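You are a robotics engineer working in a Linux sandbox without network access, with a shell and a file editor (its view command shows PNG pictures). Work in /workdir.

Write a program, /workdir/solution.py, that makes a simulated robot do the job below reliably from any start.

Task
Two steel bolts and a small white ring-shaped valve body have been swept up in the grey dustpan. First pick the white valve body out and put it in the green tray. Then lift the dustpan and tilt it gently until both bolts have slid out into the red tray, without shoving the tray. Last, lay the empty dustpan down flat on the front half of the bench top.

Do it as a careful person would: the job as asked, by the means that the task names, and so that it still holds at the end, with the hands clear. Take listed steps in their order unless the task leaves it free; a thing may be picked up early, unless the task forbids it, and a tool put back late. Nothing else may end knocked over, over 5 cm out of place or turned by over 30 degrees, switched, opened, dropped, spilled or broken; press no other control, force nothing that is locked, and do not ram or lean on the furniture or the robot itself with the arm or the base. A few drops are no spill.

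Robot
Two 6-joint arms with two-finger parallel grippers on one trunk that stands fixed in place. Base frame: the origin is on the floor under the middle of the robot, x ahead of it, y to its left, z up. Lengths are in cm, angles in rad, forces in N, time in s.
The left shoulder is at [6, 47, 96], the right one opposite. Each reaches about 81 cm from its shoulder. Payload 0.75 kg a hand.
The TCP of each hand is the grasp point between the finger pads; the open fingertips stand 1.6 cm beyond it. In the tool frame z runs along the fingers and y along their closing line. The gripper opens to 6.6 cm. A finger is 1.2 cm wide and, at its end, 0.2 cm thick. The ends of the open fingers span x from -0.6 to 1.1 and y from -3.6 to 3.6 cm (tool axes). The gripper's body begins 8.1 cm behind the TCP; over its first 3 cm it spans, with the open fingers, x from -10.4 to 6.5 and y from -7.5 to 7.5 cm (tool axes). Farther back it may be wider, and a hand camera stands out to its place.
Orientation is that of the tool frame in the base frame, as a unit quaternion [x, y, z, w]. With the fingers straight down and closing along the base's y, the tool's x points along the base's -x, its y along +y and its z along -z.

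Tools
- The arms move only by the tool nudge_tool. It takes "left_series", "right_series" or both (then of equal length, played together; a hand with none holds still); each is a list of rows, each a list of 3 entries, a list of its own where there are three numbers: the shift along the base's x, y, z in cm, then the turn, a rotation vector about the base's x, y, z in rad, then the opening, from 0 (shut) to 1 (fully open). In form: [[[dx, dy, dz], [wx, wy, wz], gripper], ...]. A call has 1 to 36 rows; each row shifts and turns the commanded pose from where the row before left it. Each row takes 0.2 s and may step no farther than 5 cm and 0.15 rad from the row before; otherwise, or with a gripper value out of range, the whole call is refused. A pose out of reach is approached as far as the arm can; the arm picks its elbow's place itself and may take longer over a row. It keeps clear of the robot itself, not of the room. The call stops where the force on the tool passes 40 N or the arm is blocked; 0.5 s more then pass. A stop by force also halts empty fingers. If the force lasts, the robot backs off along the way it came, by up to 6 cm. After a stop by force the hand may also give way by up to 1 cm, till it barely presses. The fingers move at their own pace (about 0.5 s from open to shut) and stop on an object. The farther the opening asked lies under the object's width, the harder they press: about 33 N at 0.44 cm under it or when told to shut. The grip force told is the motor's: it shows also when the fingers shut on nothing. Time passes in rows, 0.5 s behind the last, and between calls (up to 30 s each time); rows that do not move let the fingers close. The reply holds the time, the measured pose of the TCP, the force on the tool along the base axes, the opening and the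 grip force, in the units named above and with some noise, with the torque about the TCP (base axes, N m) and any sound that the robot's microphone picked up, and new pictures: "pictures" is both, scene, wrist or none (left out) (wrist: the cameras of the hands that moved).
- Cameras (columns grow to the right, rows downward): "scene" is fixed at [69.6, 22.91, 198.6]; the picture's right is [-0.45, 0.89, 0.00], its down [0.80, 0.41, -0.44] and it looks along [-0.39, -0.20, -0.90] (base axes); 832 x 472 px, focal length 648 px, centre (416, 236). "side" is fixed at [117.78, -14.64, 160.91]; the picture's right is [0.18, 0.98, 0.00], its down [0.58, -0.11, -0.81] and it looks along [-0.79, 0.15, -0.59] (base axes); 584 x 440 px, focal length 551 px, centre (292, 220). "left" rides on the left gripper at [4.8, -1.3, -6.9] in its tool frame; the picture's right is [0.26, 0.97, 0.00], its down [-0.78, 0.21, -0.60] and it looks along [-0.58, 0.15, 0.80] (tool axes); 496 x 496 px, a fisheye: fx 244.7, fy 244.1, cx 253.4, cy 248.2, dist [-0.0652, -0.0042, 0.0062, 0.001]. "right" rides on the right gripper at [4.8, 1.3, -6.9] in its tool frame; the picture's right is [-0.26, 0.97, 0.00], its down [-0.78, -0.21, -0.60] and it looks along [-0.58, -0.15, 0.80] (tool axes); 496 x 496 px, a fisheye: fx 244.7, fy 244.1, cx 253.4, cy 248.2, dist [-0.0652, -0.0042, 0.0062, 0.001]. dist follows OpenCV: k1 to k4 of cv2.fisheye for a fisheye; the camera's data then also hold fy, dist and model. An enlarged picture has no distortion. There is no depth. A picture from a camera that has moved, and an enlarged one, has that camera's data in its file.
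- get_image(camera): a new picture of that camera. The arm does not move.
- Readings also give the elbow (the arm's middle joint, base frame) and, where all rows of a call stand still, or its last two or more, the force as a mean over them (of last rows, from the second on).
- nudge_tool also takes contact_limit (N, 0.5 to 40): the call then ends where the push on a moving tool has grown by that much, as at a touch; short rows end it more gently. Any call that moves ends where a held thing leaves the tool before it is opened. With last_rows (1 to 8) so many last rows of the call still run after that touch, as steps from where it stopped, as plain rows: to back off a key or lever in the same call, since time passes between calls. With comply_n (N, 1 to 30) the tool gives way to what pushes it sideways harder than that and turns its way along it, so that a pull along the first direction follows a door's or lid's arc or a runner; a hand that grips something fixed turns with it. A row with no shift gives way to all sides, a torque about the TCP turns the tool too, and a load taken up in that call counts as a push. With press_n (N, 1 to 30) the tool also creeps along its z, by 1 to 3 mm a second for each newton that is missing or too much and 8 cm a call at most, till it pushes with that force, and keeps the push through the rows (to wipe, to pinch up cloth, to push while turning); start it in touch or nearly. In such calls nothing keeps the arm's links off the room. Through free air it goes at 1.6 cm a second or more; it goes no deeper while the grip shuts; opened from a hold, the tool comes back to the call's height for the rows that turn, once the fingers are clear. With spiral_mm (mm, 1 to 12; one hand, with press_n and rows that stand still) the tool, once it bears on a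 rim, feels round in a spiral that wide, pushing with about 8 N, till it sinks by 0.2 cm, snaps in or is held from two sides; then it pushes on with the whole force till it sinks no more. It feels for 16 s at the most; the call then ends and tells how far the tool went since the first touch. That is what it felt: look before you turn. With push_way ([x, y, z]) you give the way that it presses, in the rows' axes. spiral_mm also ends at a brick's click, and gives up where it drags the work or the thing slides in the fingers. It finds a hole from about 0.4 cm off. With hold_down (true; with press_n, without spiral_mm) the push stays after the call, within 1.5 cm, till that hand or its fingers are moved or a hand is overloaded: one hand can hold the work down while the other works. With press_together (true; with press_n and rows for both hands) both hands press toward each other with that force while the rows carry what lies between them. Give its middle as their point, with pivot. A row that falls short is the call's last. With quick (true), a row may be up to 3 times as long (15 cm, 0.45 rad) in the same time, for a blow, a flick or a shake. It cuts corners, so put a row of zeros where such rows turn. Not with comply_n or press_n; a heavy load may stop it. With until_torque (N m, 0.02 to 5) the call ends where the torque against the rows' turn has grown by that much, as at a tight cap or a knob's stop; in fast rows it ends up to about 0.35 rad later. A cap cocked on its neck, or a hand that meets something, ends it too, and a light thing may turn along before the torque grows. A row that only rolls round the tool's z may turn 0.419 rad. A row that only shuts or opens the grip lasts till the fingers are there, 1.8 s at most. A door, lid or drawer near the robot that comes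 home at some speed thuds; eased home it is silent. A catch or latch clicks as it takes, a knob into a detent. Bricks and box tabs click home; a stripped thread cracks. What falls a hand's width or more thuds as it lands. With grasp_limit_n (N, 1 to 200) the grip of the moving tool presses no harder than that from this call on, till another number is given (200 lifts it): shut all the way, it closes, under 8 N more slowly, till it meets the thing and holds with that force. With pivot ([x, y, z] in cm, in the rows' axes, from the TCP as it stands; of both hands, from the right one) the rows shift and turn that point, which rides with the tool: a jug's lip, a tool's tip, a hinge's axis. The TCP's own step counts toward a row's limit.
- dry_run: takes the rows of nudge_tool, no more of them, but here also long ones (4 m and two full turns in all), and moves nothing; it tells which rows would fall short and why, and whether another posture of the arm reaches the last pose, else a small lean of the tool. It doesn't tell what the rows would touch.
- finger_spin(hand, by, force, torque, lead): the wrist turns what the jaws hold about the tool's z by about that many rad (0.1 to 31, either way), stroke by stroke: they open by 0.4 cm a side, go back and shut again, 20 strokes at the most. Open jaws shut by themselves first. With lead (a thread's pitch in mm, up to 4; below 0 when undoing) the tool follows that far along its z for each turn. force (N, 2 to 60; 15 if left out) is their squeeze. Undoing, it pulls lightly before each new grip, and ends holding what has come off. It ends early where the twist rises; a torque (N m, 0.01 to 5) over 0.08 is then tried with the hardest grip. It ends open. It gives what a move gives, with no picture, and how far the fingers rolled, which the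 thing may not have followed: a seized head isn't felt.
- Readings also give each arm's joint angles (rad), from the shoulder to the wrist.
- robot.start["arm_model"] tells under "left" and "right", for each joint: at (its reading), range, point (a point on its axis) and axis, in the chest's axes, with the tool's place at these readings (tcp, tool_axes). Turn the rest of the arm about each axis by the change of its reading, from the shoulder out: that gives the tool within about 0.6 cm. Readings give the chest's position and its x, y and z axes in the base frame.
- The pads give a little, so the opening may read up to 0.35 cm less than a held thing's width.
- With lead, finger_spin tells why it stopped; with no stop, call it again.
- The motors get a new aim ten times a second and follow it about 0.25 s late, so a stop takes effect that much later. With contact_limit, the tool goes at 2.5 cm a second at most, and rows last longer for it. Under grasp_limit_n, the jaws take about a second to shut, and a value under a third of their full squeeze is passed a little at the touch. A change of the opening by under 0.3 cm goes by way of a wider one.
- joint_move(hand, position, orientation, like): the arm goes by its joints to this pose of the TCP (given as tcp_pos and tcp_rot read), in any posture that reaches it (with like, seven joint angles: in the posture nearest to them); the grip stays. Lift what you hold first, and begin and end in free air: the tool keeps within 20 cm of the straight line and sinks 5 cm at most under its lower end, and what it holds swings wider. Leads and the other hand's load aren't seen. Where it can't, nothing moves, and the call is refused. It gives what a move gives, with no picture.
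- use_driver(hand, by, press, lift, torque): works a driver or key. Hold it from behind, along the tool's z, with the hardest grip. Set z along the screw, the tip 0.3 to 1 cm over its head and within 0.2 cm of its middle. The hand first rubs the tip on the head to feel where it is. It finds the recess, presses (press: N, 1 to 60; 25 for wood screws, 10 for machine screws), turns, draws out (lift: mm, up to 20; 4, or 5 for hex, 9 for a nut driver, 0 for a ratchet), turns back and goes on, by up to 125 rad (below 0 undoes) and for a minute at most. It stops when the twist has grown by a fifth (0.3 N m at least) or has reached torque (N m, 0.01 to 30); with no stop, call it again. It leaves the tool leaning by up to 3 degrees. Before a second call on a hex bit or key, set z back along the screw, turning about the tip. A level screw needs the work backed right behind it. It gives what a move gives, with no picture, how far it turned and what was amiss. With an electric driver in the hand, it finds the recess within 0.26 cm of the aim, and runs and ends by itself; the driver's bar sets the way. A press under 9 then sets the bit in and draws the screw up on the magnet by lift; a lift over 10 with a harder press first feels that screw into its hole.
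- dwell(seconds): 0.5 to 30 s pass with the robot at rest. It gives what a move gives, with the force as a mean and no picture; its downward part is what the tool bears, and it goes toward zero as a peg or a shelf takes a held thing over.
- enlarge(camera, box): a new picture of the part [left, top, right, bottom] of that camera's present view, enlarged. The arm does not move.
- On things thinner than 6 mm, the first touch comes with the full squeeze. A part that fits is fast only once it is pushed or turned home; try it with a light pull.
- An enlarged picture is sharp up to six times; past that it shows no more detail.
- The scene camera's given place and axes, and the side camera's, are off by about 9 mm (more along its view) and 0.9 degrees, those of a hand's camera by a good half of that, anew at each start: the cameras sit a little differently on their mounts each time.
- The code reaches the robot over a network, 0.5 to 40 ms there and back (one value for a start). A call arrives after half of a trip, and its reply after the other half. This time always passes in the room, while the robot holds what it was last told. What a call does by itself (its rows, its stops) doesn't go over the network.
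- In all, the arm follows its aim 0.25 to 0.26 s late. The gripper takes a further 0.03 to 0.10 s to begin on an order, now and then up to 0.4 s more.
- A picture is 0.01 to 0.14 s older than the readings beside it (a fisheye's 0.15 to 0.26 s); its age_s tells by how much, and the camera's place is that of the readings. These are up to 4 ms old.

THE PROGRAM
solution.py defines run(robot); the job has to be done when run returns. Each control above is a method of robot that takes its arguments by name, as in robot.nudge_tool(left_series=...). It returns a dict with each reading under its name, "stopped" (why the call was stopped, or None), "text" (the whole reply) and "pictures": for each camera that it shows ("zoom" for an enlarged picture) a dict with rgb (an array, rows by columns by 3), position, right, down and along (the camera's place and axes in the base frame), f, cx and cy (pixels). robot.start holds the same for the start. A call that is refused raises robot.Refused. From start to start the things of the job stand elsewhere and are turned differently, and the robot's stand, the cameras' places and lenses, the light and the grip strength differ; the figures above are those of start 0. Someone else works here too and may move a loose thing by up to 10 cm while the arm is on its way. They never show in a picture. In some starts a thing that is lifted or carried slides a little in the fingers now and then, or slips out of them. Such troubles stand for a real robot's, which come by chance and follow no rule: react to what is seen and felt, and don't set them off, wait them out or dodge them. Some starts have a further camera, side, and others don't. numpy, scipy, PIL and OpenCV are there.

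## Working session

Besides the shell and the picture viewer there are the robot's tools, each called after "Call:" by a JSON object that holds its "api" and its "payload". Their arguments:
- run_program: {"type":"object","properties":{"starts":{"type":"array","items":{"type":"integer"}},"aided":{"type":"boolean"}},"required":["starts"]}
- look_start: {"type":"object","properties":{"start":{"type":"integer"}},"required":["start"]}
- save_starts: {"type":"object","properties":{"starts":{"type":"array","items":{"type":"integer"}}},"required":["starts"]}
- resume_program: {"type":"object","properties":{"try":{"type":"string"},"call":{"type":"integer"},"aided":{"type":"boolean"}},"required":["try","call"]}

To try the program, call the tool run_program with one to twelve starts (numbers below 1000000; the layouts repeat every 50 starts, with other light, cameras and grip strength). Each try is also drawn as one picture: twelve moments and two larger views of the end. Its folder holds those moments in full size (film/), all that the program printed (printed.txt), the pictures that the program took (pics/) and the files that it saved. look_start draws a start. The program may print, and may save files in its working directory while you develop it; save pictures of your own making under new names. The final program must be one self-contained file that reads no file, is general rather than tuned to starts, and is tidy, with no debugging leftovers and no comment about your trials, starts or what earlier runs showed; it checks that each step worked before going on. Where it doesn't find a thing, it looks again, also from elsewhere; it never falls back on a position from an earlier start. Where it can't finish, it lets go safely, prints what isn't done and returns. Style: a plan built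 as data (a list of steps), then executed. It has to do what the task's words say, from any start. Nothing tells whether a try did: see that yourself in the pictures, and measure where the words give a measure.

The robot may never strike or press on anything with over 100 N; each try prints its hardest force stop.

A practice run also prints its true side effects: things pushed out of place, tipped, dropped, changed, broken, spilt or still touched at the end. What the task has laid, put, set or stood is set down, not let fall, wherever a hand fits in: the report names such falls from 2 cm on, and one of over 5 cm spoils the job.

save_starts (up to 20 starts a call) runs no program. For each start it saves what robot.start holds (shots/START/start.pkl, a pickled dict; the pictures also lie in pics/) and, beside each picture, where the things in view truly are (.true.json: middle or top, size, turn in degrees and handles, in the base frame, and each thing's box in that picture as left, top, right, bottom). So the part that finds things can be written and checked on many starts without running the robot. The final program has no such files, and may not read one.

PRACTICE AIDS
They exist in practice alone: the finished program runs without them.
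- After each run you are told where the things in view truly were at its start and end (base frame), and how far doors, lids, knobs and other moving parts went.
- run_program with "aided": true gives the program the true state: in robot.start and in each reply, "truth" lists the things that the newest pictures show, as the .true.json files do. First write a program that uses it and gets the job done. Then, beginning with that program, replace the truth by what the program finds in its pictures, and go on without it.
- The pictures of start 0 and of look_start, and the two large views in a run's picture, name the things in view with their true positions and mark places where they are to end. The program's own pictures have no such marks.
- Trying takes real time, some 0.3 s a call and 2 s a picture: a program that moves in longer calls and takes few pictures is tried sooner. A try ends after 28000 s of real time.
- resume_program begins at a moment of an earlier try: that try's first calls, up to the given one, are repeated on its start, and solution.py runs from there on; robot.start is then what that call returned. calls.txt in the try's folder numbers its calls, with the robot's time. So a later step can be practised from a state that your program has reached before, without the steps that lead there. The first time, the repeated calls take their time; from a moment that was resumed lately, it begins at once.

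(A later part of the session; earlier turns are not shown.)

View /workdir/pics/a.png

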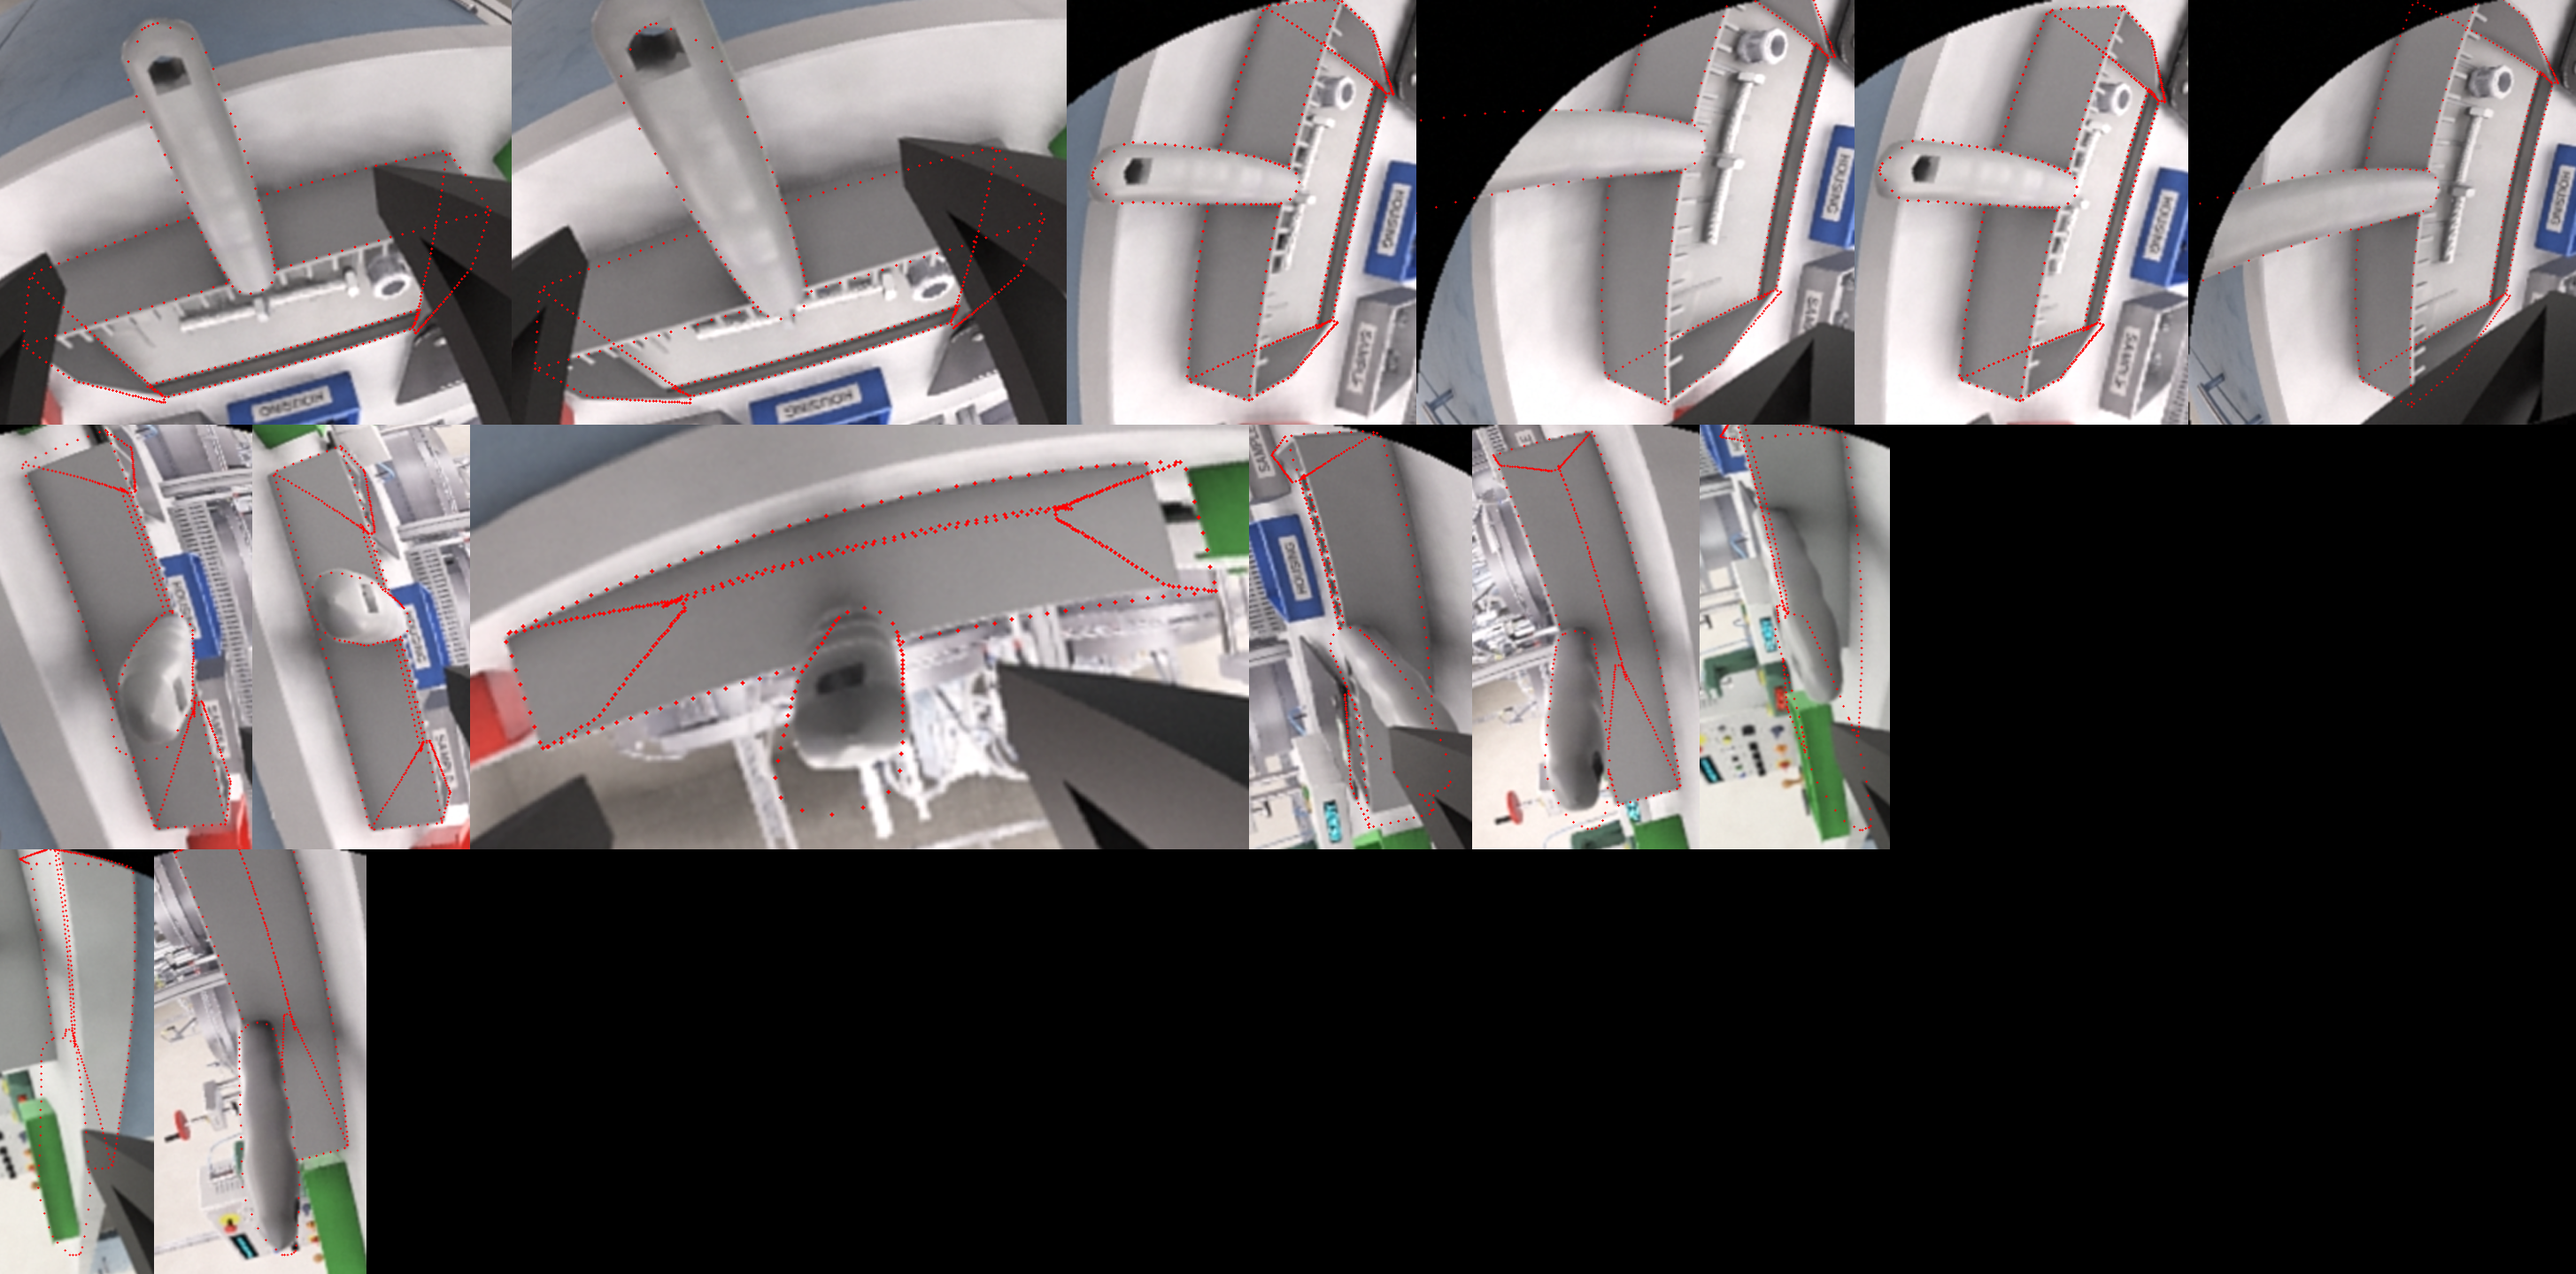

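```bash
cd /workdir; ls; ls src runs; cat src/a_geom.py src/b_shapes.py src/c_view.py
```

```text
ba.py
base.py
dev.py
exp.py
kin.py
kin2.py
lay.py
mont.py
pics
pr.sh
runs
shots
solution.py
src
start0
summ.py
t1.py
tri.py
runs:
003_start0
004_start0
005_start0
006_start0
007_start0
008_start0
009_start6
010_start0

src:
a_geom.py
b_shapes.py
c_view.py
"""Take the valve body out of the dustpan, pour the bolts into the red tray, lay the pan down.

Things are found by fitting their known outlines to the edges in a picture. The scene
camera gives their places and follows the carried pan; the hand cameras guide the grasps.
Lengths are in cm, angles in rad, poses are 4x4 matrices in the base frame.
"""
import itertools

import cv2
import numpy as np
from scipy import ndimage
from scipy.spatial import ConvexHull
from scipy.spatial.transform import Rotation

DEG = np.pi / 180
X, Y, Z = np.eye(3)


# ---------------------------------------------------------------- geometry

def turn(vector):
    return Rotation.from_rotvec(vector).as_matrix()


def turn_vector(matrix):
    return Rotation.from_matrix(matrix).as_rotvec()


def pose(position=(0, 0, 0), rotation=np.eye(3)):
    result = np.eye(4)
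    result[:3, :3], result[:3, 3] = rotation, position
    return result


def place(frame, points):
    """Points given in a frame, in the frame's parent."""
    return np.asarray(points, float) @ frame[:3, :3].T + frame[:3, 3]


def within(frame, points):
    """Points given in a frame's parent, in the frame."""
    return (np.asarray(points, float) - frame[:3, 3]) @ frame[:3, :3]


def shifted(frame, shift):
    return pose(frame[:3, 3] + shift, frame[:3, :3])


def anchored(rotation, point, at):
    """The pose with this rotation that puts its own `point` at `at`."""
    return pose(np.asarray(at) - rotation @ point, rotation)


def between(first, last, share, pivot=np.zeros(3)):
    """The pose part of the way from first to last, with the pivot on a straight line."""
    rotation = turn(share * turn_vector(last[:3, :3] @ first[:3, :3].T)) @ first[:3, :3]
    return anchored(rotation, pivot, (1 - share) * place(first, pivot) + share * place(last, pivot))


def apart(first, last):
    """Distance and angle between two poses."""
    return (np.linalg.norm(last[:3, 3] - first[:3, 3]),
            np.linalg.norm(turn_vector(last[:3, :3] @ first[:3, :3].T)))


def heading(frame):
    return np.arctan2(frame[1, 0], frame[0, 0])


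def tilt(frame):
    return np.arccos(np.clip(frame[2, 2], -1, 1))


def unit(vectors):
    return vectors / (np.linalg.norm(vectors, axis=-1, keepdims=True) + 1e-12)


def box(xs, ys, zs):
    return np.array(list(itertools.product(xs, ys, zs)), float)


def ring(radius, height, count):
    angles = np.arange(count) * 2 * np.pi / count
    return np.c_[radius * np.cos(angles), radius * np.sin(angles), np.full(count, height)]


# ---------------------------------------------------------------- shapes of the things

class Shape:
    """Points along the edges that a thing shows in a picture.

    parts are convex solids, given by their corners: their outlines show, and they hide
    what lies behind them. shade is 1 if they are darker than their background, -1 if
    lighter and 0 if either. marks are lines on the surface: (start, end, way to the
    lighter side).
    """

    def __init__(self, parts=(), marks=(), shade=0, spacing=0.8):
        self.solids = []
        lines = [(a, b, light, Z, -Z) for a, b, light in marks]
        for corners in parts:
            hull = ConvexHull(corners)
            self.solids.append(np.unique(hull.equations.round(6), axis=0))
            normals = hull.equations[:, :3]
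            for i, neighbours in enumerate(hull.neighbors):
                for k, j in enumerate(neighbours):
                    if i < j and normals[i] @ normals[j] < 0.99999:
                        a, b = corners[np.delete(hull.simplices[i], k)]
                        lines.append((a, b, shade * (normals[i] + normals[j]), normals[i], normals[j]))
        rows = []
        for a, b, *sides in np.array(lines, float):
            count = max(1, round(np.linalg.norm(b - a) / spacing))
            rows += [(a + (b - a) * (k + 0.5) / count, unit(b - a), *sides) for k in range(count)]
        self.samples = np.array(rows)

    def seen_from(self, eye):
        """Place, direction and lighter side of the edge points that show from there."""
        points, _, _, one, other = self.samples.transpose(1, 0, 2)
        outline = ((eye - points) * one).sum(1) * ((eye - points) * other).sum(1) < 0
        samples = self.samples[outline]
        rays = unit(eye - samples[:, 0])
        shown = np.ones(len(samples), bool)
        for faces in self.solids:
            slope = rays @ faces[:, :3].T + 1e-9
            cross = -(samples[:, 0] @ faces[:, :3].T + faces[:, 3] + 0.02) / slope
            enter = np.where(slope < 0, cross, 0).max(1).clip(0)
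            shown &= np.where(slope > 0, cross, np.inf).min(1) <= enter
        return samples[shown].transpose(1, 0, 2)[:3]


BENCH_Z = 88.0

# The pan's frame lies under the middle of its back wall, x toward the lip.
PAN_LENGTH, PAN_HALF, PAN_WALL, PAN_FLOOR, LIP_START = 22.0, 12.25, 4.5, 0.35, 17.5
HANDLE_END = -12.3
HANDLE_GRIP = np.array([-6.2, 0, 4.9])
HANDLE_SECTIONS = [  # x, height of the axis, half width, half thickness
    (0.0, 3.9, 0.95, 0.8), (-3.0, 4.4, 1.1, 0.9), (-6.5, 4.9, 1.2, 1.0),
    (-10.0, 5.3, 1.15, 1.0), (-11.6, 5.5, 0.95, 0.8), (HANDLE_END, 5.55, 0.35, 0.45)]
LIP = np.array([PAN_LENGTH, 0, 0])
PAN_BOX = box((0, PAN_LENGTH), (-PAN_HALF, PAN_HALF), (0, PAN_WALL))

VALVE_RADIUS, VALVE_BORE, VALVE_HEIGHT = 1.3, 0.8, 2.3
TRAY_SIZES = {"red": (18.6, 13.3, 4.5), "green": (17.3, 12.6, 4.0)}


def pan_shape():
    inner = PAN_HALF - 0.25
    handle = np.array([(x, width * c, height + thickness * s)
                       for x, height, width, thickness in HANDLE_SECTIONS for c, s, _ in ring(1, 0, 12)])
    profile = [(0, 0), (0, PAN_WALL), (7.5, PAN_WALL), (21.0, 0.6), (21.0, 0)]
    sides = [np.array([(x, side * y, z) for x, z in profile for y in (inner, PAN_HALF)]) for side in (-1, 1)]
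    back = box((0, 0.25), (-PAN_HALF, PAN_HALF), (0, PAN_WALL))
    marks = [((LIP_START, -inner, PAN_FLOOR), (LIP_START, inner, PAN_FLOOR), -X),
             ((PAN_LENGTH, -inner, 0.05), (PAN_LENGTH, inner, 0.05), X)]
    marks += [((LIP_START, side * inner, PAN_FLOOR), (PAN_LENGTH, side * inner, 0.05), side * Y) for side in (-1, 1)]
    return Shape([handle, back, *sides], 2 * marks)


def valve_shape():
    ends = (-VALVE_HEIGHT / 2, VALVE_HEIGHT / 2)
    marks = []
    for height in ends:
        bore = ring(VALVE_BORE, height, 20)
        marks += [(a, b, (a + b) * (1, 1, 0)) for a, b in zip(bore, np.roll(bore, 1, 0))]
    return Shape([np.vstack([ring(VALVE_RADIUS, height, 24) for height in ends])], marks, spacing=0.35)


def tray_box(colour):
    length, width, height = TRAY_SIZES[colour]
    return box((-length / 2, length / 2), (-width / 2, width / 2), (0, height))


PAN = pan_shape()
VALVE = valve_shape()
TRAYS = {colour: Shape([tray_box(colour)], shade=-1) for colour in TRAY_SIZES}


# ---------------------------------------------------------------- pictures

class View:
    """A picture with its camera; `shift` corrects the camera's given place."""

    def __init__(self, picture, shift=(0, 0, 0)):
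        self.rgb = np.asarray(picture["rgb"], np.float32)
        axes = np.array([picture["right"], picture["down"], picture["along"]]).T
        self.frame = pose(np.asarray(picture["position"]) + shift, axes)
        self.eye = self.frame[:3, 3]
        self.focal = np.array([picture["f"], picture.get("fy", picture["f"])])
        self.centre = np.array([picture["cx"], picture["cy"]])
        self.fisheye = picture["dist"] if picture.get("model") == "fisheye" else None
        self.size = np.array(self.rgb.shape[1::-1])

    def pixels(self, points):
        local = within(self.frame, points)
        if self.fisheye is None:
            return local[..., :2] / local[..., 2:] * self.focal + self.centre
        angle = np.arctan2(np.linalg.norm(local[..., :2], axis=-1), local[..., 2])
        radius = angle * np.polyval([*self.fisheye[::-1], 1], angle ** 2)
        return unit(local[..., :2]) * radius[..., None] * self.focal + self.centre

    def point(self, pixels, height):
        """Where the rays of these pixels reach that height (not for a fisheye)."""
        flat = (np.asarray(pixels) - self.centre) / self.focal
        rays = flat @ self.frame[:3, :2].T + self.frame[:3, 2]
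        return self.eye + rays * (height - self.eye[2]) / rays[..., 2:]

    def sample(self, image, points):
        """The image's values at a grid of points in the room."""
        grid = self.pixels(points).astype(np.float32)
        return cv2.remap(image, grid, None, cv2.INTER_LINEAR, borderMode=cv2.BORDER_REPLICATE)

    def covered(self, points):
        """Mask of the pixels covered by the convex solid with these corners."""
        mask = np.zeros(self.rgb.shape[:2], np.uint8)
        return cv2.fillConvexPoly(mask, cv2.convexHull(self.pixels(points).round().astype(np.int32)), 1)

    def lightness(self):
        return np.log(self.rgb.max(2) + 20)

    def tint(self, colour):
        """How far red or green stands out over the other two channels."""
        own = {"red": 0, "green": 1}[colour]
        lead = self.rgb[..., own] - np.delete(self.rgb, own, 2).max(2)
        return (lead / (self.rgb.max(2) + 30)).clip(0)


def grid(xs, ys, height):
    """Points of a level grid: x along the rows' index, y along the columns'."""
    return np.stack(np.broadcast_arrays(xs[:, None], ys[None, :], height), -1)


class Edges:
    """The edges of an image of a view, to which shapes are fitted."""

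    WAYS = 16

    def __init__(self, view, image, weakest=0.012):
        self.view = view
        smooth = cv2.GaussianBlur(image, (0, 0), 1.0)
        self.slopes = [cv2.Sobel(smooth, cv2.CV_32F, *axis) / 8 for axis in ((1, 0), (0, 1))]
        self.weakest = max(weakest, 3.0 * float(np.percentile(np.hypot(*self.slopes), 40)))
        scaled = [(slope * 4000).astype(np.int16) for slope in self.slopes]
        edge = cv2.Canny(*scaled, 2800 * self.weakest, 5600 * self.weakest, L2gradient=True) > 0
        way = np.arctan2(self.slopes[1], self.slopes[0])
        signed = np.array([
            cv2.distanceTransform(np.uint8(~edge | (np.cos(way - angle) < 0.92)), cv2.DIST_L2, 3)
            for angle in np.arange(self.WAYS) * 2 * np.pi / self.WAYS])
        half = self.WAYS // 2
        self.distance = np.concatenate([signed, np.minimum(signed[:half], signed[half:])])

    def project(self, samples, rotations, positions):
        """Pixels and normals (toward the lighter side) of edge points, for many poses."""
        points, along, light = (part @ rotations.transpose(0, 2, 1) for part in samples)
        points = points + positions[:, None]
        pixels = self.view.pixels(points)
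        tangent = unit(self.view.pixels(points + 0.01 * along) - pixels)
        side = np.where((np.cross(points - self.view.eye, along) * light).sum(-1) < 0, -1, 1)
        return pixels, np.stack([-tangent[..., 1], tangent[..., 0]], -1) * side[..., None]

    def gaps(self, samples, rotations, positions):
        """Pixels from each edge point to the nearest picture edge that runs the same way."""
        pixels, normals = self.project(samples, rotations, positions)
        way = np.rint(np.arctan2(normals[..., 1], normals[..., 0]) * self.WAYS / (2 * np.pi)).astype(int)
        layer = np.where(samples[2].any(1), way % self.WAYS, self.WAYS + way % (self.WAYS // 2))
        whole = np.rint(pixels).astype(int)
        inside = whole.clip(0, self.view.size - 1)
        return np.where((whole == inside).all(-1), self.distance[layer, inside[..., 1], inside[..., 0]], np.inf)

    def fit(self, shape, guess, spread, pivot=np.zeros(3), tries=1500):
        """Pose of the shape near the guess, and the share of its edges found there.

        spread is how far the guess may be off: three shifts and three turns about the
        shape's point `pivot`, along the base's axes.
        """
        spread, hinge = np.asarray(spread, float), place(guess, pivot)

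        def poses(steps):
            rotations = turn(steps[:, 3:] * spread[3:]) @ guess[:3, :3]
            return rotations, hinge + steps[:, :3] * spread[:3] - rotations @ pivot

        def single(step):
            rotations, positions = poses(step[None])
            return pose(positions[0], rotations[0])

        results = []
        for step in self.search(shape.seen_from(within(guess, self.view.eye)), poses, spread > 0, tries):
            for reach in (5, 3, 2, 2):
                samples = shape.seen_from(within(single(step), self.view.eye))
                step = self.polish(samples, poses, step, reach)
            gaps = self.gaps(samples, *poses(step[None]))[0]
            share = (gaps < 1.5).sum() / max(np.isfinite(gaps).sum(), 0.7 * len(gaps))
            results.append((share - 0.002 * step @ step, share, single(step)))
        _, share, best = max(results, key=lambda result: result[0])
        return best, share

    def search(self, samples, poses, free, tries):
        """A few different promising steps from the guess, by random search that narrows down."""
        random = np.random.default_rng(0)
        samples = samples[:, ::max(1, samples.shape[1] // 70)]
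        probes, _ = self.project(samples, *poses(np.vstack([np.zeros(6), np.eye(6)])))
        swing = np.linalg.norm(probes[1:] - probes[0], axis=-1).mean(1) + 1e-6
        steps = np.vstack([np.zeros(6), random.normal(size=(tries, 6)) * free])
        for reach, keep in zip(np.geomspace(np.clip(swing.max() / 3, 4, 16), 3, 6), (40, 30, 20, 12, 8, 3)):
            rotations, positions = poses(steps)
            cost = np.minimum(self.gaps(samples, rotations, positions) / reach, 1).mean(1)
            order = np.argsort(cost + 0.003 * (steps ** 2).sum(1))[:300]
            spots, _ = self.project(samples[:, ::6], rotations[order], positions[order])
            kept = []
            while len(order) and len(kept) < keep:
                kept.append(steps[order[0]])
                other = np.linalg.norm(spots - spots[0], axis=-1).mean(1) > 0.7 * reach
                order, spots = order[other], spots[other]
            jitter = random.normal(size=(tries // 3, 6)) * np.minimum(0.45 * reach / swing, 0.5) * free
            steps = np.vstack([kept, np.resize(kept, jitter.shape) + jitter])
        return kept

    def polish(self, samples, poses, step, reach):
        """One least-squares step that draws the edge points onto the picture's edges nearby."""
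        pixels, normals = self.project(samples, *poses(step + np.vstack([np.zeros(6), 0.01 * np.eye(6)])))
        normal = normals[0]
        offsets = np.arange(-reach, reach + 0.1, 0.25)
        line = pixels[0][:, None] + offsets[:, None] * normal[:, None]
        across = sum(ndimage.map_coordinates(slope, [line[..., 1], line[..., 0]], order=1) * normal[:, [axis]]
                     for axis, slope in enumerate(self.slopes))
        across = ndimage.gaussian_filter1d(np.where(samples[2].any(1)[:, None], across, abs(across)), 2)
        peak = (across * np.exp(-0.5 * (offsets / reach) ** 2)
                * (across >= ndimage.maximum_filter1d(across, 3, mode="constant", cval=np.inf)))
        found = peak.max(1) > 0.6 * self.weakest
        miss = offsets[peak.argmax(1)][found]
        rate = ((pixels[1:] - pixels[0]) * normal).sum(-1).T[found] / 0.01
        change = np.zeros(6)
        for _ in range(5):
            weight = 0.5 / (1 + ((miss - rate @ change) / (0.4 * reach)) ** 2)
            change = np.linalg.solve(rate.T * weight @ rate + np.eye(6), rate.T * weight @ miss - step)
        return step + change
```

```bash
cd /workdir; cat dev.py lay.py mont.py pr.sh base.py exp.py
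```

```text
import glob,pickle,time,json,sys,os
for f in sorted(glob.glob('/workdir/src/[a-d]_*.py')): exec(compile(open(f).read(),f,'exec'))
from lay import truth,start
from mont import mont
np.set_printoptions(precision=2,suppress=True,linewidth=200)
def load(f):
    p=json.load(open(f[:-4]+'.json')); p['rgb']=cv2.imread(f)[:,:,::-1]; return p
def true_pan(i):
    t=truth(i)['dustpan']; return pose(np.array(t['centre'])+[-4.85,0,-3.2])
def draw(view,items,k=2,crop=True,m=25):
    im=cv2.resize(view.rgb[:,:,::-1].astype(np.uint8),None,fx=k,fy=k,interpolation=cv2.INTER_CUBIC); allp=[]
    for (shape,T),c in zip(items,[(0,0,255),(255,0,0),(0,255,255),(255,0,255),(0,255,0)]*3):
        s=shape.seen_from(within(T,view.eye)); px=(view.pixels(place(T,s[0]))+.5)*k-.5; allp.append(px)
        for u in px: cv2.circle(im,(int(round(u[0])),int(round(u[1]))),1,c,-1)
    if crop and allp:
        a=np.vstack(allp); lo=(a.min(0)-m).clip(0).astype(int); hi=(a.max(0)+m).astype(int); im=im[lo[1]:hi[1],lo[0]:hi[0]]
    return im
def ps(T): return '%s %s'%(T[:3,3],Rotation.from_matrix(T[:3,:3]).as_euler('ZYX',degrees=True).round(1))
import pickle,json,glob,os,numpy as np
def truth(i):
    th={}
    for f in sorted(glob.glob(f'/workdir/shots/{i}/pics/*.true.json')):
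        for t in json.load(open(f))['things']:
            if t['name']=='valve body' and t['size'][2]>2.4: continue
            th[t['name']]=t
    return th
def start(i): return pickle.load(open(f'/workdir/shots/{i}/start.pkl','rb'))
import sys,cv2,numpy as np
def mont(files,out,cols=3,h=472):
    ims=[]
    for f in files:
        im=cv2.imread(f) if isinstance(f,str) else f
        s=h/im.shape[0]; im=cv2.resize(im,None,fx=s,fy=s,interpolation=cv2.INTER_AREA if s<1 else cv2.INTER_CUBIC)[:h]
        if isinstance(f,str): cv2.putText(im,'/'.join(f.split('/')[-3::2])[:-4],(5,16),0,.5,(0,0,255),1)
        ims.append(im)
    rows=[np.hstack(ims[i:i+cols]) for i in range(0,len(ims),cols)]
    W=max(r.shape[1] for r in rows)
    cv2.imwrite(out,np.vstack([np.pad(r,((0,0),(0,W-r.shape[1]),(0,0))) for r in rows]))
if __name__=='__main__':
    mont(sys.argv[4:],sys.argv[1],int(sys.argv[2]),int(sys.argv[3]))
R=${1:-$(ls -d /workdir/runs/* | tail -1)}; grep -v "^$" $R/printed.txt | sed 's/ T \[[^]]*\]//; s/  \[\]$//' | cut -c1-${2:-175}
import numpy as np, pickle
from scipy.spatial.transform import Rotation as Rot
np.set_printoptions(precision=2,suppress=True,linewidth=200)
def rv(v): return Rot.from_rotvec(v).as_matrix()
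def Rx(a): return rv([a,0,0])
def Ry(a): return rv([0,a,0])
def Rz(a): return rv([0,0,a])
def lg(R): return Rot.from_matrix(R).as_rotvec()
D=np.pi/180
SH={'left':np.array([6,47,96.]),'right':np.array([6,-47,96.])}
def ik(hand,p,R):
    w=p-20*R[:,2]-SH[hand]; L1,L2=30.59,30.0
    d=np.linalg.norm(w); r=np.hypot(w[0],w[1])
    q1=np.arctan2(w[1],w[0]); e=np.arctan2(r,w[2])
    a=e-np.arccos(np.clip((L1**2+d*d-L2**2)/(2*L1*d),-1,1)); b=e+np.arccos(np.clip((L2**2+d*d-L1**2)/(2*L2*d),-1,1))
    q4,q5,q6=Rot.from_matrix((Rz(q1)@Ry(b)).T@R).as_euler('ZYZ')
    return np.array([q1,a-.196,b-a+.196,q4,q5,q6]),d
def tool(az,tilt): return Rz(az)@Ry(np.pi-tilt)
class Arm:
    def __init__(s,robot,hand,log):
        s.robot=robot; s.hand=hand; s.log=log; s.read(robot.start); s.cp,s.cR=s.p.copy(),s.R.copy(); s.g=1 if s.w>6 else 0
    def read(s,r):
        h=s.hand; s.r=r; s.p=np.array(r[h+'_tcp_pos']); s.R=Rot.from_quat(r[h+'_tcp_rot']).as_matrix(); s.f=np.array(r[h+'_contact_force']); s.w=r[h+'_grip_width']
    def rows(s,rows,tag='',**kw):
        for i in range(0,len(rows),36):
            k=dict(kw)
            if i+36<len(rows): k.pop('pictures',None)
            r=s.robot.nudge_tool(**{s.hand+'_series':rows[i:i+36]},**k); s.read(r); s.log.append((tag,r))
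            print('%6.1f'%r['t'],tag,'p',s.p,'err',s.p-s.cp,lg(s.R@s.cR.T)/D,'F',s.f,'T',r[s.hand+'_wrist_torque'],'w',s.w,r[s.hand+'_finger_force'],r['stopped'] or '',[ (k,v) for k,v in r.items() if 'sound' in k or 'heard' in k])
            if r['stopped']: break
        return r
    def go(s,p,R=None,g=None,step=3,astep=.1,hold=0,tag='',**kw):
        R=s.cR if R is None else R; p=np.array(p,float)
        if g is not None: s.g=g
        dp=p-s.cp; dw=lg(R@s.cR.T); n=int(max(1,np.ceil(np.linalg.norm(dp)/step),np.ceil(np.linalg.norm(dw)/astep)))
        rows=[[list(dp/n),list(dw/n),s.g]]*n+[[[0,0,0],[0,0,0],s.g]]*hold
        s.cp,s.cR=p,R
        return s.rows(rows,tag,**kw)
    def path(s,poses,hold=0,tag='',**kw):
        rows=[]
        for p,R in poses:
            rows.append([list(p-s.cp),list(lg(R@s.cR.T)),s.g]); s.cp,s.cR=p,R
        return s.rows(rows+[[[0,0,0],[0,0,0],s.g]]*hold,tag,**kw)
def tr(r,name): return [t for t in r['truth'] if t['name']==name]
def show(r,names=('dustpan','bolt')):
    print('       ',' | '.join('%s %s y%d t%d %s'%(t['name'],t['centre'],t['yaw'],t['tilt'],t['foot_top_z']) for t in r['truth'] if t['name'] in names))
def jm(s,p,R,tag='jm'):
    q,d=ik(s.hand,np.array(p,float),R); m=1 if s.hand=='right' else -1
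    r=s.robot.joint_move(hand=s.hand,position=list(map(float,p)),orientation=list(Rot.from_matrix(R).as_quat()),like=[m*q[0],q[1],0,q[2],m*q[3],q[4],m*q[5]])
    s.read(r); s.cp,s.cR=np.array(p,float),R; s.log.append((tag,r))
    print('%6.1f'%r['t'],tag,'p',s.p,'err',s.p-s.cp,lg(s.R@s.cR.T)/D,q,r[s.hand+'_joint angles'],r['stopped'])
    return r
Arm.jm=jm
def zoom(robot,log,c,rad,tag):
    P=robot.start['pictures']['scene']; M=np.array([P['right'],P['down'],P['along']]); Y=M@(np.array(c)-P['position'])
    u=Y[:2]/Y[2]*P['f']+[P['cx'],P['cy']]; k=rad/Y[2]*P['f']
    r=robot.enlarge(camera='scene',box=[int(max(0,u[0]-k)),int(max(0,u[1]-k)),int(min(832,u[0]+k)),int(min(472,u[1]+k))]); log.append((tag,r)); return r
def settle(s,p,R,n=1,**kw):
    for k in range(n): r=s.go(s.cp+(np.array(p)-s.p),R@s.R.T@s.cR,hold=1,**kw)
    return r
Arm.to=settle
H=np.array([-6.95,0,4.9])
def grasp(side,skew,pitch): return Ry(pitch*D)@Rz(skew*D)@Rx(side*90*D)@tool(0,90*D)
def run(robot):
    log=[]
    try: job(robot,log)
    finally:
        pickle.dump((robot.start,log),open('log.pkl','wb')); print('\n'*3000)
def job(robot,log):
    L=Arm(robot,'left',log); A=Arm(robot,'right',log); s=robot.start
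    v=np.array(tr(s,'valve body')[0]['centre']); gt=np.array(tr(s,'passed tray')[0]['centre']); rt=np.array(tr(s,'scrap tray')[0]['centre']); h=np.array(tr(s,'dustpan')[0]['handles'][0])
    G=grasp(-1,30,-2); g=h+[.8,0,1.1]
    A.jm(g-9*G[:,2]+[0,-15,12],G)
    zoom(robot,log,h+[12,0,-3],22,'z0')
    az=np.arctan2(v[1]-47,v[0]-6); R=tool(az,22*D)@Rz(az+80*D)
    print(R,ik('left',v,R))
    L.go(v-16*R[:,2],R,tag='hover',hold=2,pictures='wrist')
    L.to(v-7*R[:,2],R,tag='hover2',pictures='wrist')
    log.append(('zw',robot.enlarge(camera='left',box=[130,80,380,330])))
    L.to(v-3.5*R[:,2]+[0,0,1],R,tag='hover3',step=1,pictures='wrist')
    L.to(v+[0,0,1.6],R,tag='at',step=.7,pictures='wrist')
    r=L.go(L.cp,g=0,hold=3,tag='shut',pictures='wrist'); show(r,['valve body','bolt'])
    r=L.to(v+[0,0,9],R,tag='up',step=1,pictures='wrist'); show(r,['valve body'])
    r=L.to(np.r_[gt[:2],v[2]+9],R,tag='over',step=2,pictures='both'); show(r,['valve body'])
    r=L.to(np.r_[gt[:2],v[2]+1.6],R,tag='down',step=1,pictures='wrist'); show(r,['valve body'])
    r=L.go(L.cp,g=.7,hold=2,tag='open')
    r=L.to(np.r_[gt[:2],v[2]+12],R,tag='up',step=2,pictures='wrist'); show(r,['valve body'])
    L.go([30,47,112],tool(0,0),tag='home')
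    A.go(g-9*G[:,2]+[0,0,4],G,tag='pre0',hold=2,pictures='wrist')
    A.to(g-9*G[:,2],G,tag='pre',pictures='wrist')
    A.to(g,G,tag='at',step=1,pictures='wrist')
    r=A.go(A.cp,g=0,tag='shut',hold=3,pictures='both'); show(r,['dustpan'])
    G=grasp(-1,30,-3.3)
    r=A.go(A.cp+[-.5,0,6],Ry(-6*D)@A.cR,tag='lift',step=.7,hold=2,pictures='scene'); show(r,['dustpan'])
    r=A.to(g+[0,0,7],Ry(-3*D)@G,tag='lift',step=.7,pictures='both'); show(r,['dustpan'])
    zoom(robot,log,h+[12,0,4],22,'z1')
    def pose(pitch,roll,z,yaw=-30):
        Rp=Rz(yaw*D)@rv([roll*D,pitch*D,0]); return np.r_[rt[:2],z+1.4]+Rp@(H+[.8,0,0]-[24,0,0]),Rp@G
    r=A.to(*pose(-3,0,96.5),tag='over',step=1.5,pictures='both'); show(r)
    for pitch,roll,z in [(3,0,96),(8,0,95),(12,0,94.5),(14,0,94),(16,0,94),(18,0,94),(20,0,94),(22,0,94),(24,0,94),(27,0,94),(30,0,94)]:
        r=A.to(*pose(pitch,roll,z),tag='tilt %d %d'%(pitch,roll),step=.6,astep=.015,pictures='wrist')
        show(zoom(robot,log,np.r_[rt[:2],96]+[-8,4,0],25,'zt'))
    r=A.to(*pose(-3,0,97.5),tag='back',step=1.5,astep=.05,pictures='both'); show(r)
    r=A.to(g+[0,0,7],G,tag='back',step=1.5,pictures='both'); show(r)
    zoom(robot,log,rt,14,'zr')
```

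```bash
cd /workdir; cat ba.py; cat shots/0/pics/*scene*.true.json | head -150
```

```text
from dev import *
names=['wall','thick','flat','wend','wendz','floor','ls','lsz','L','Lz','lh','hend','hroot']+[f'{k}{i}' for i in range(6) for k in 'zwt']
th=np.array([4.4,.25,7.5,21,.6,.35,17.5,.35,22,.05,12.0,-12.3,.6, 3.9,1.0,.9, 4.4,1.1,.9, 4.9,1.2,1., 5.2,1.15,1., 5.3,1.,.8, 5.3,.35,.45])
def build(th,spacing=.6):
    wall,thick,flat,wend,wendz,floor,ls,lsz,L,Lz,lh,hend,hroot=th[:13]; inner=12.25-thick
    xs=[hroot,-3,-6.5,-9.5,hend+.9,hend]
    handle=np.array([(x,w*c,h+t*s) for x,(h,w,t) in zip(xs,th[13:].reshape(6,3)) for c,s,_ in ring(1,0,12)])
    sides=[np.array([(x,sd*y,z) for y,z0 in((inner,floor),(12.25,0)) for x,z in [(0,z0),(0,wall),(flat,wall),(wend,wendz),(wend,z0)]]) for sd in(-1,1)]
    back=np.vstack([box([0],(-12.25,12.25),(0,wall)),box([thick],(-12.25,12.25),(floor,wall))])
    marks=[((ls,-inner,lsz),(ls,inner,lsz),-X),((L,-lh,Lz),(L,lh,Lz),X)]+[((ls,sd*lh,lsz),(L,sd*lh,Lz),sd*Y) for sd in(-1,1)]
    return Shape([handle,back,*sides],marks,spacing=spacing)
F=[('003_start0',['001_zoom','002_zoom','003_zoom','000_right']),('004_start0',['020_right','021_right']),('006_start0',['003_right','005_right','012_right','014_right']),('007_start0',['002_right','013_right','026_right']),('008_start0',['002_zoom','003_left','018_right','019_right']),('009_start6',['002_zoom','003_left','018_right','020_right']),('010_start0',['020_right'])]
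S=build(th); D=[]
for r,fs in F:
    for f in fs:
        try: v=View(load(f'runs/{r}/pics/{f}.png'))
        except Exception as e: print(r,f,'missing'); continue
        E=Edges(v,v.lightness()); g=true_pan(int(r.split('start')[1])); near=np.linalg.norm(v.eye-g[:3,3])<60
        T,sh=E.fit(S,g,[1,1,1,.05,.05,.05] if near else [1.5,1.5,1.5,.02,.02,.02],within(g,v.eye) if near else LIP/2,tries=4000); D.append([r+f,v,E,T])
def meas(E,S,T,reach):
    s=S.seen_from(within(T,E.view.eye)); px,n=E.project(s,T[None,:3,:3],T[None,:3,3]); px,n=px[0],n[0]
    o=np.arange(-reach,reach+.1,.25); line=px[:,None]+o[:,None]*n[:,None]
    a=sum(ndimage.map_coordinates(sl,[line[...,1],line[...,0]],order=1)*n[:,[k]] for k,sl in enumerate(E.slopes))
    a=ndimage.gaussian_filter1d(np.where(s[2].any(1)[:,None],a,abs(a)),2)
    pk=a*np.exp(-.5*(o/reach)**2)*(a>=ndimage.maximum_filter1d(a,3,mode='constant',cval=np.inf)); ok=pk.max(1)>.6*E.weakest
    return s[0][ok],s[1][ok],px[ok],n[ok],o[pk.argmax(1)][ok]
th0=th.copy(); sig=np.full(len(th),.3); sig[2]=2; sig[3]=1
for it,reach in enumerate([6,6,5,4,4,3,3,3,2,2,2]):
    S=build(th); Ss=[build(th+.03*e) for e in np.eye(len(th))]
    Hh=np.diag(1/sig**2); b=-(th-th0)/sig**2; st=[];rr=[]
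    for d in D:
        nm,v,E,T=d; P,A,px,n,m=meas(E,S,T,reach); e=within(T,v.eye)
        Jt=[]
        for S2 in Ss:
            P2,A2,_=S2.seen_from(e); dd=P[:,None]-P2[None]; al=(dd*A2).sum(-1); pe=dd-al[...,None]*A2
            c=np.linalg.norm(pe,axis=-1)+np.maximum(abs(al)-.4,0)+2*(1-abs(A@A2.T)); j=c.argmin(1); Q=P-pe[np.arange(len(P)),j]
            Jt.append(np.where(np.linalg.norm(Q-P,axis=1)<.05,((v.pixels(place(T,Q))-px)*n).sum(1)/.03,0))
        Jt=np.array(Jt).T
        mk=lambda x,T=T: T@pose(x[:3],turn(x[3:]*.05))
        Jp=np.array([((v.pixels(place(mk(.01*x),P))-px)*n).sum(1)/.01 for x in np.eye(6)]).T
        w=1/(1+(m/(.4*reach))**2); App=Jp.T*w@Jp+np.eye(6); Apt=Jp.T*w@Jt; bp=Jp.T*w@m
        Hh+=Jt.T*w@Jt-Apt.T@np.linalg.solve(App,Apt); b+=Jt.T*w@m-Apt.T@np.linalg.solve(App,bp); st.append((App,Apt,bp,mk)); rr.append(np.median(abs(m)))
    dth=np.linalg.solve(Hh,b); th=th+dth
    for d,(App,Apt,bp,mk) in zip(D,st): d[3]=mk(np.linalg.solve(App,bp-Apt@dth))
print(np.array(rr)); print({k:round(float(x),2) for k,x in zip(names,th)})
S=build(th)
for d in D: print(d[0],ps(d[3]))
mont([draw(d[1],[(S,d[3])]) for d in D if 'right' in d[0]][1:],'pics/a.png',6,480)
{"time_s": 0.0, "things": [{"name": "valve body", "centre": [47.7, 7.0, 89.5], "size": [2.6, 2.6, 2.3], "yaw": -90.0, "tilt": 0, "foot_top_z": [88.4, 90.7], "box": [385, 359, 401, 378]}, {"name": "passed tray", "centre": [42.6, 24.7, 90.0], "size": [17.3, 12.6, 4.0], "yaw": -133.0, "tilt": 0, "foot_top_z": [88.0, 92.0], "box": [448, 327, 559, 452]}, {"name": "dustpan", "centre": [43.9, -1.0, 91.2], "size": [34.3, 24.5, 6.4], "yaw": 0.0, "tilt": 0, "foot_top_z": [88.0, 94.4], "handles": [[32.1, -1.0, 92.9]], "box": [253, 241, 437, 451]}, {"name": "scrap tray", "centre": [49.0, -29.0, 90.2], "size":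 [13.3, 18.6, 4.5], "yaw": -21.0, "tilt": 0, "foot_top_z": [88.0, 92.5], "box": [150, 223, 273, 345]}, {"name": "bolt", "centre": [47.7, 2.0, 89.2], "size": [5.8, 2.0, 1.7], "yaw": -90.0, "tilt": 0, "foot_top_z": [88.4, 90.1], "box": [352, 347, 384, 368]}, {"name": "bolt", "centre": [47.7, -4.0, 89.2], "size": [5.8, 2.0, 1.7], "yaw": -90.0, "tilt": 0, "foot_top_z": [88.4, 90.1], "box": [322, 332, 354, 352]}, {"name": "bench top", "top": [55.0, 15.0, 88.0], "size": [160.0, 34.0], "yaw": -90.0}]}
```

```bash
cd /workdir; ls runs/010_start0/pics | grep png | tr '\n' ' '; python3 mont.py pics/m1.png 3 496 runs/010_start0/pics/002_zoom.png runs/010_start0/pics/003_left.png runs/010_start0/pics/004_left.png runs/010_start0/pics/006_left.png runs/010_start0/pics/007_left.png runs/010_start0/pics/008_left.png runs/006_start0/pics/003_right.png runs/010_start0/pics/018_right.png runs/010_start0/pics/020_right.png
```

```text
000_left.png 000_right.png 000_scene.png 000_side.png 002_zoom.png 003_left.png 005_left.png 006_zoom.png 007_left.png 008_left.png 009_left.png 011_left.png 012_left.png 012_scene.png 013_left.png 015_left.png 018_right.png 020_right.png 021_right.png 022_right.png 022_scene.png 023_scene.png 024_right.png 024_scene.png 025_zoom.png 026_right.png 026_scene.png 027_right.png 028_zoom.png 029_right.png 030_zoom.png 031_right.png 033_zoom.png 034_right.png 035_zoom.png 036_right.png 037_zoom.png 038_right.png 039_zoom.png 040_right.png 042_zoom.png 043_right.png 044_zoom.png 045_right.png 046_zoom.png 047_right.png 048_zoom.png 049_right.png 051_zoom.png 052_right.png 052_scene.png 053_right.png 053_scene.png 054_zoom.png [ WARN:0@0.037] global loadsave.cpp:275 findDecoder imread_('runs/010_start0/pics/004_left.png'): can't open/read file: check file path/integrity
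Traceback (most recent call last):
  File "/workdir/mont.py", line 13, in <module>
    mont(sys.argv[4:],sys.argv[1],int(sys.argv[2]),int(sys.argv[3]))
    ~~~~^^^^^^^^^^^^^^^^^^^^^^^^^^^^^^^^^^^^^^^^^^^^^^^^^^^^^^^^^^^^
  File "/workdir/mont.py", line 6, in mont
    s=h/im.shape[0]; im=cv2.resize(im,None,fx=s,fy=s,interpolation=cv2.INTER_AREA if s<1 else cv2.INTER_CUBIC)[:h]
        ^^^^^^^^
AttributeError: 'NoneType' object has no attribute 'shape'
```

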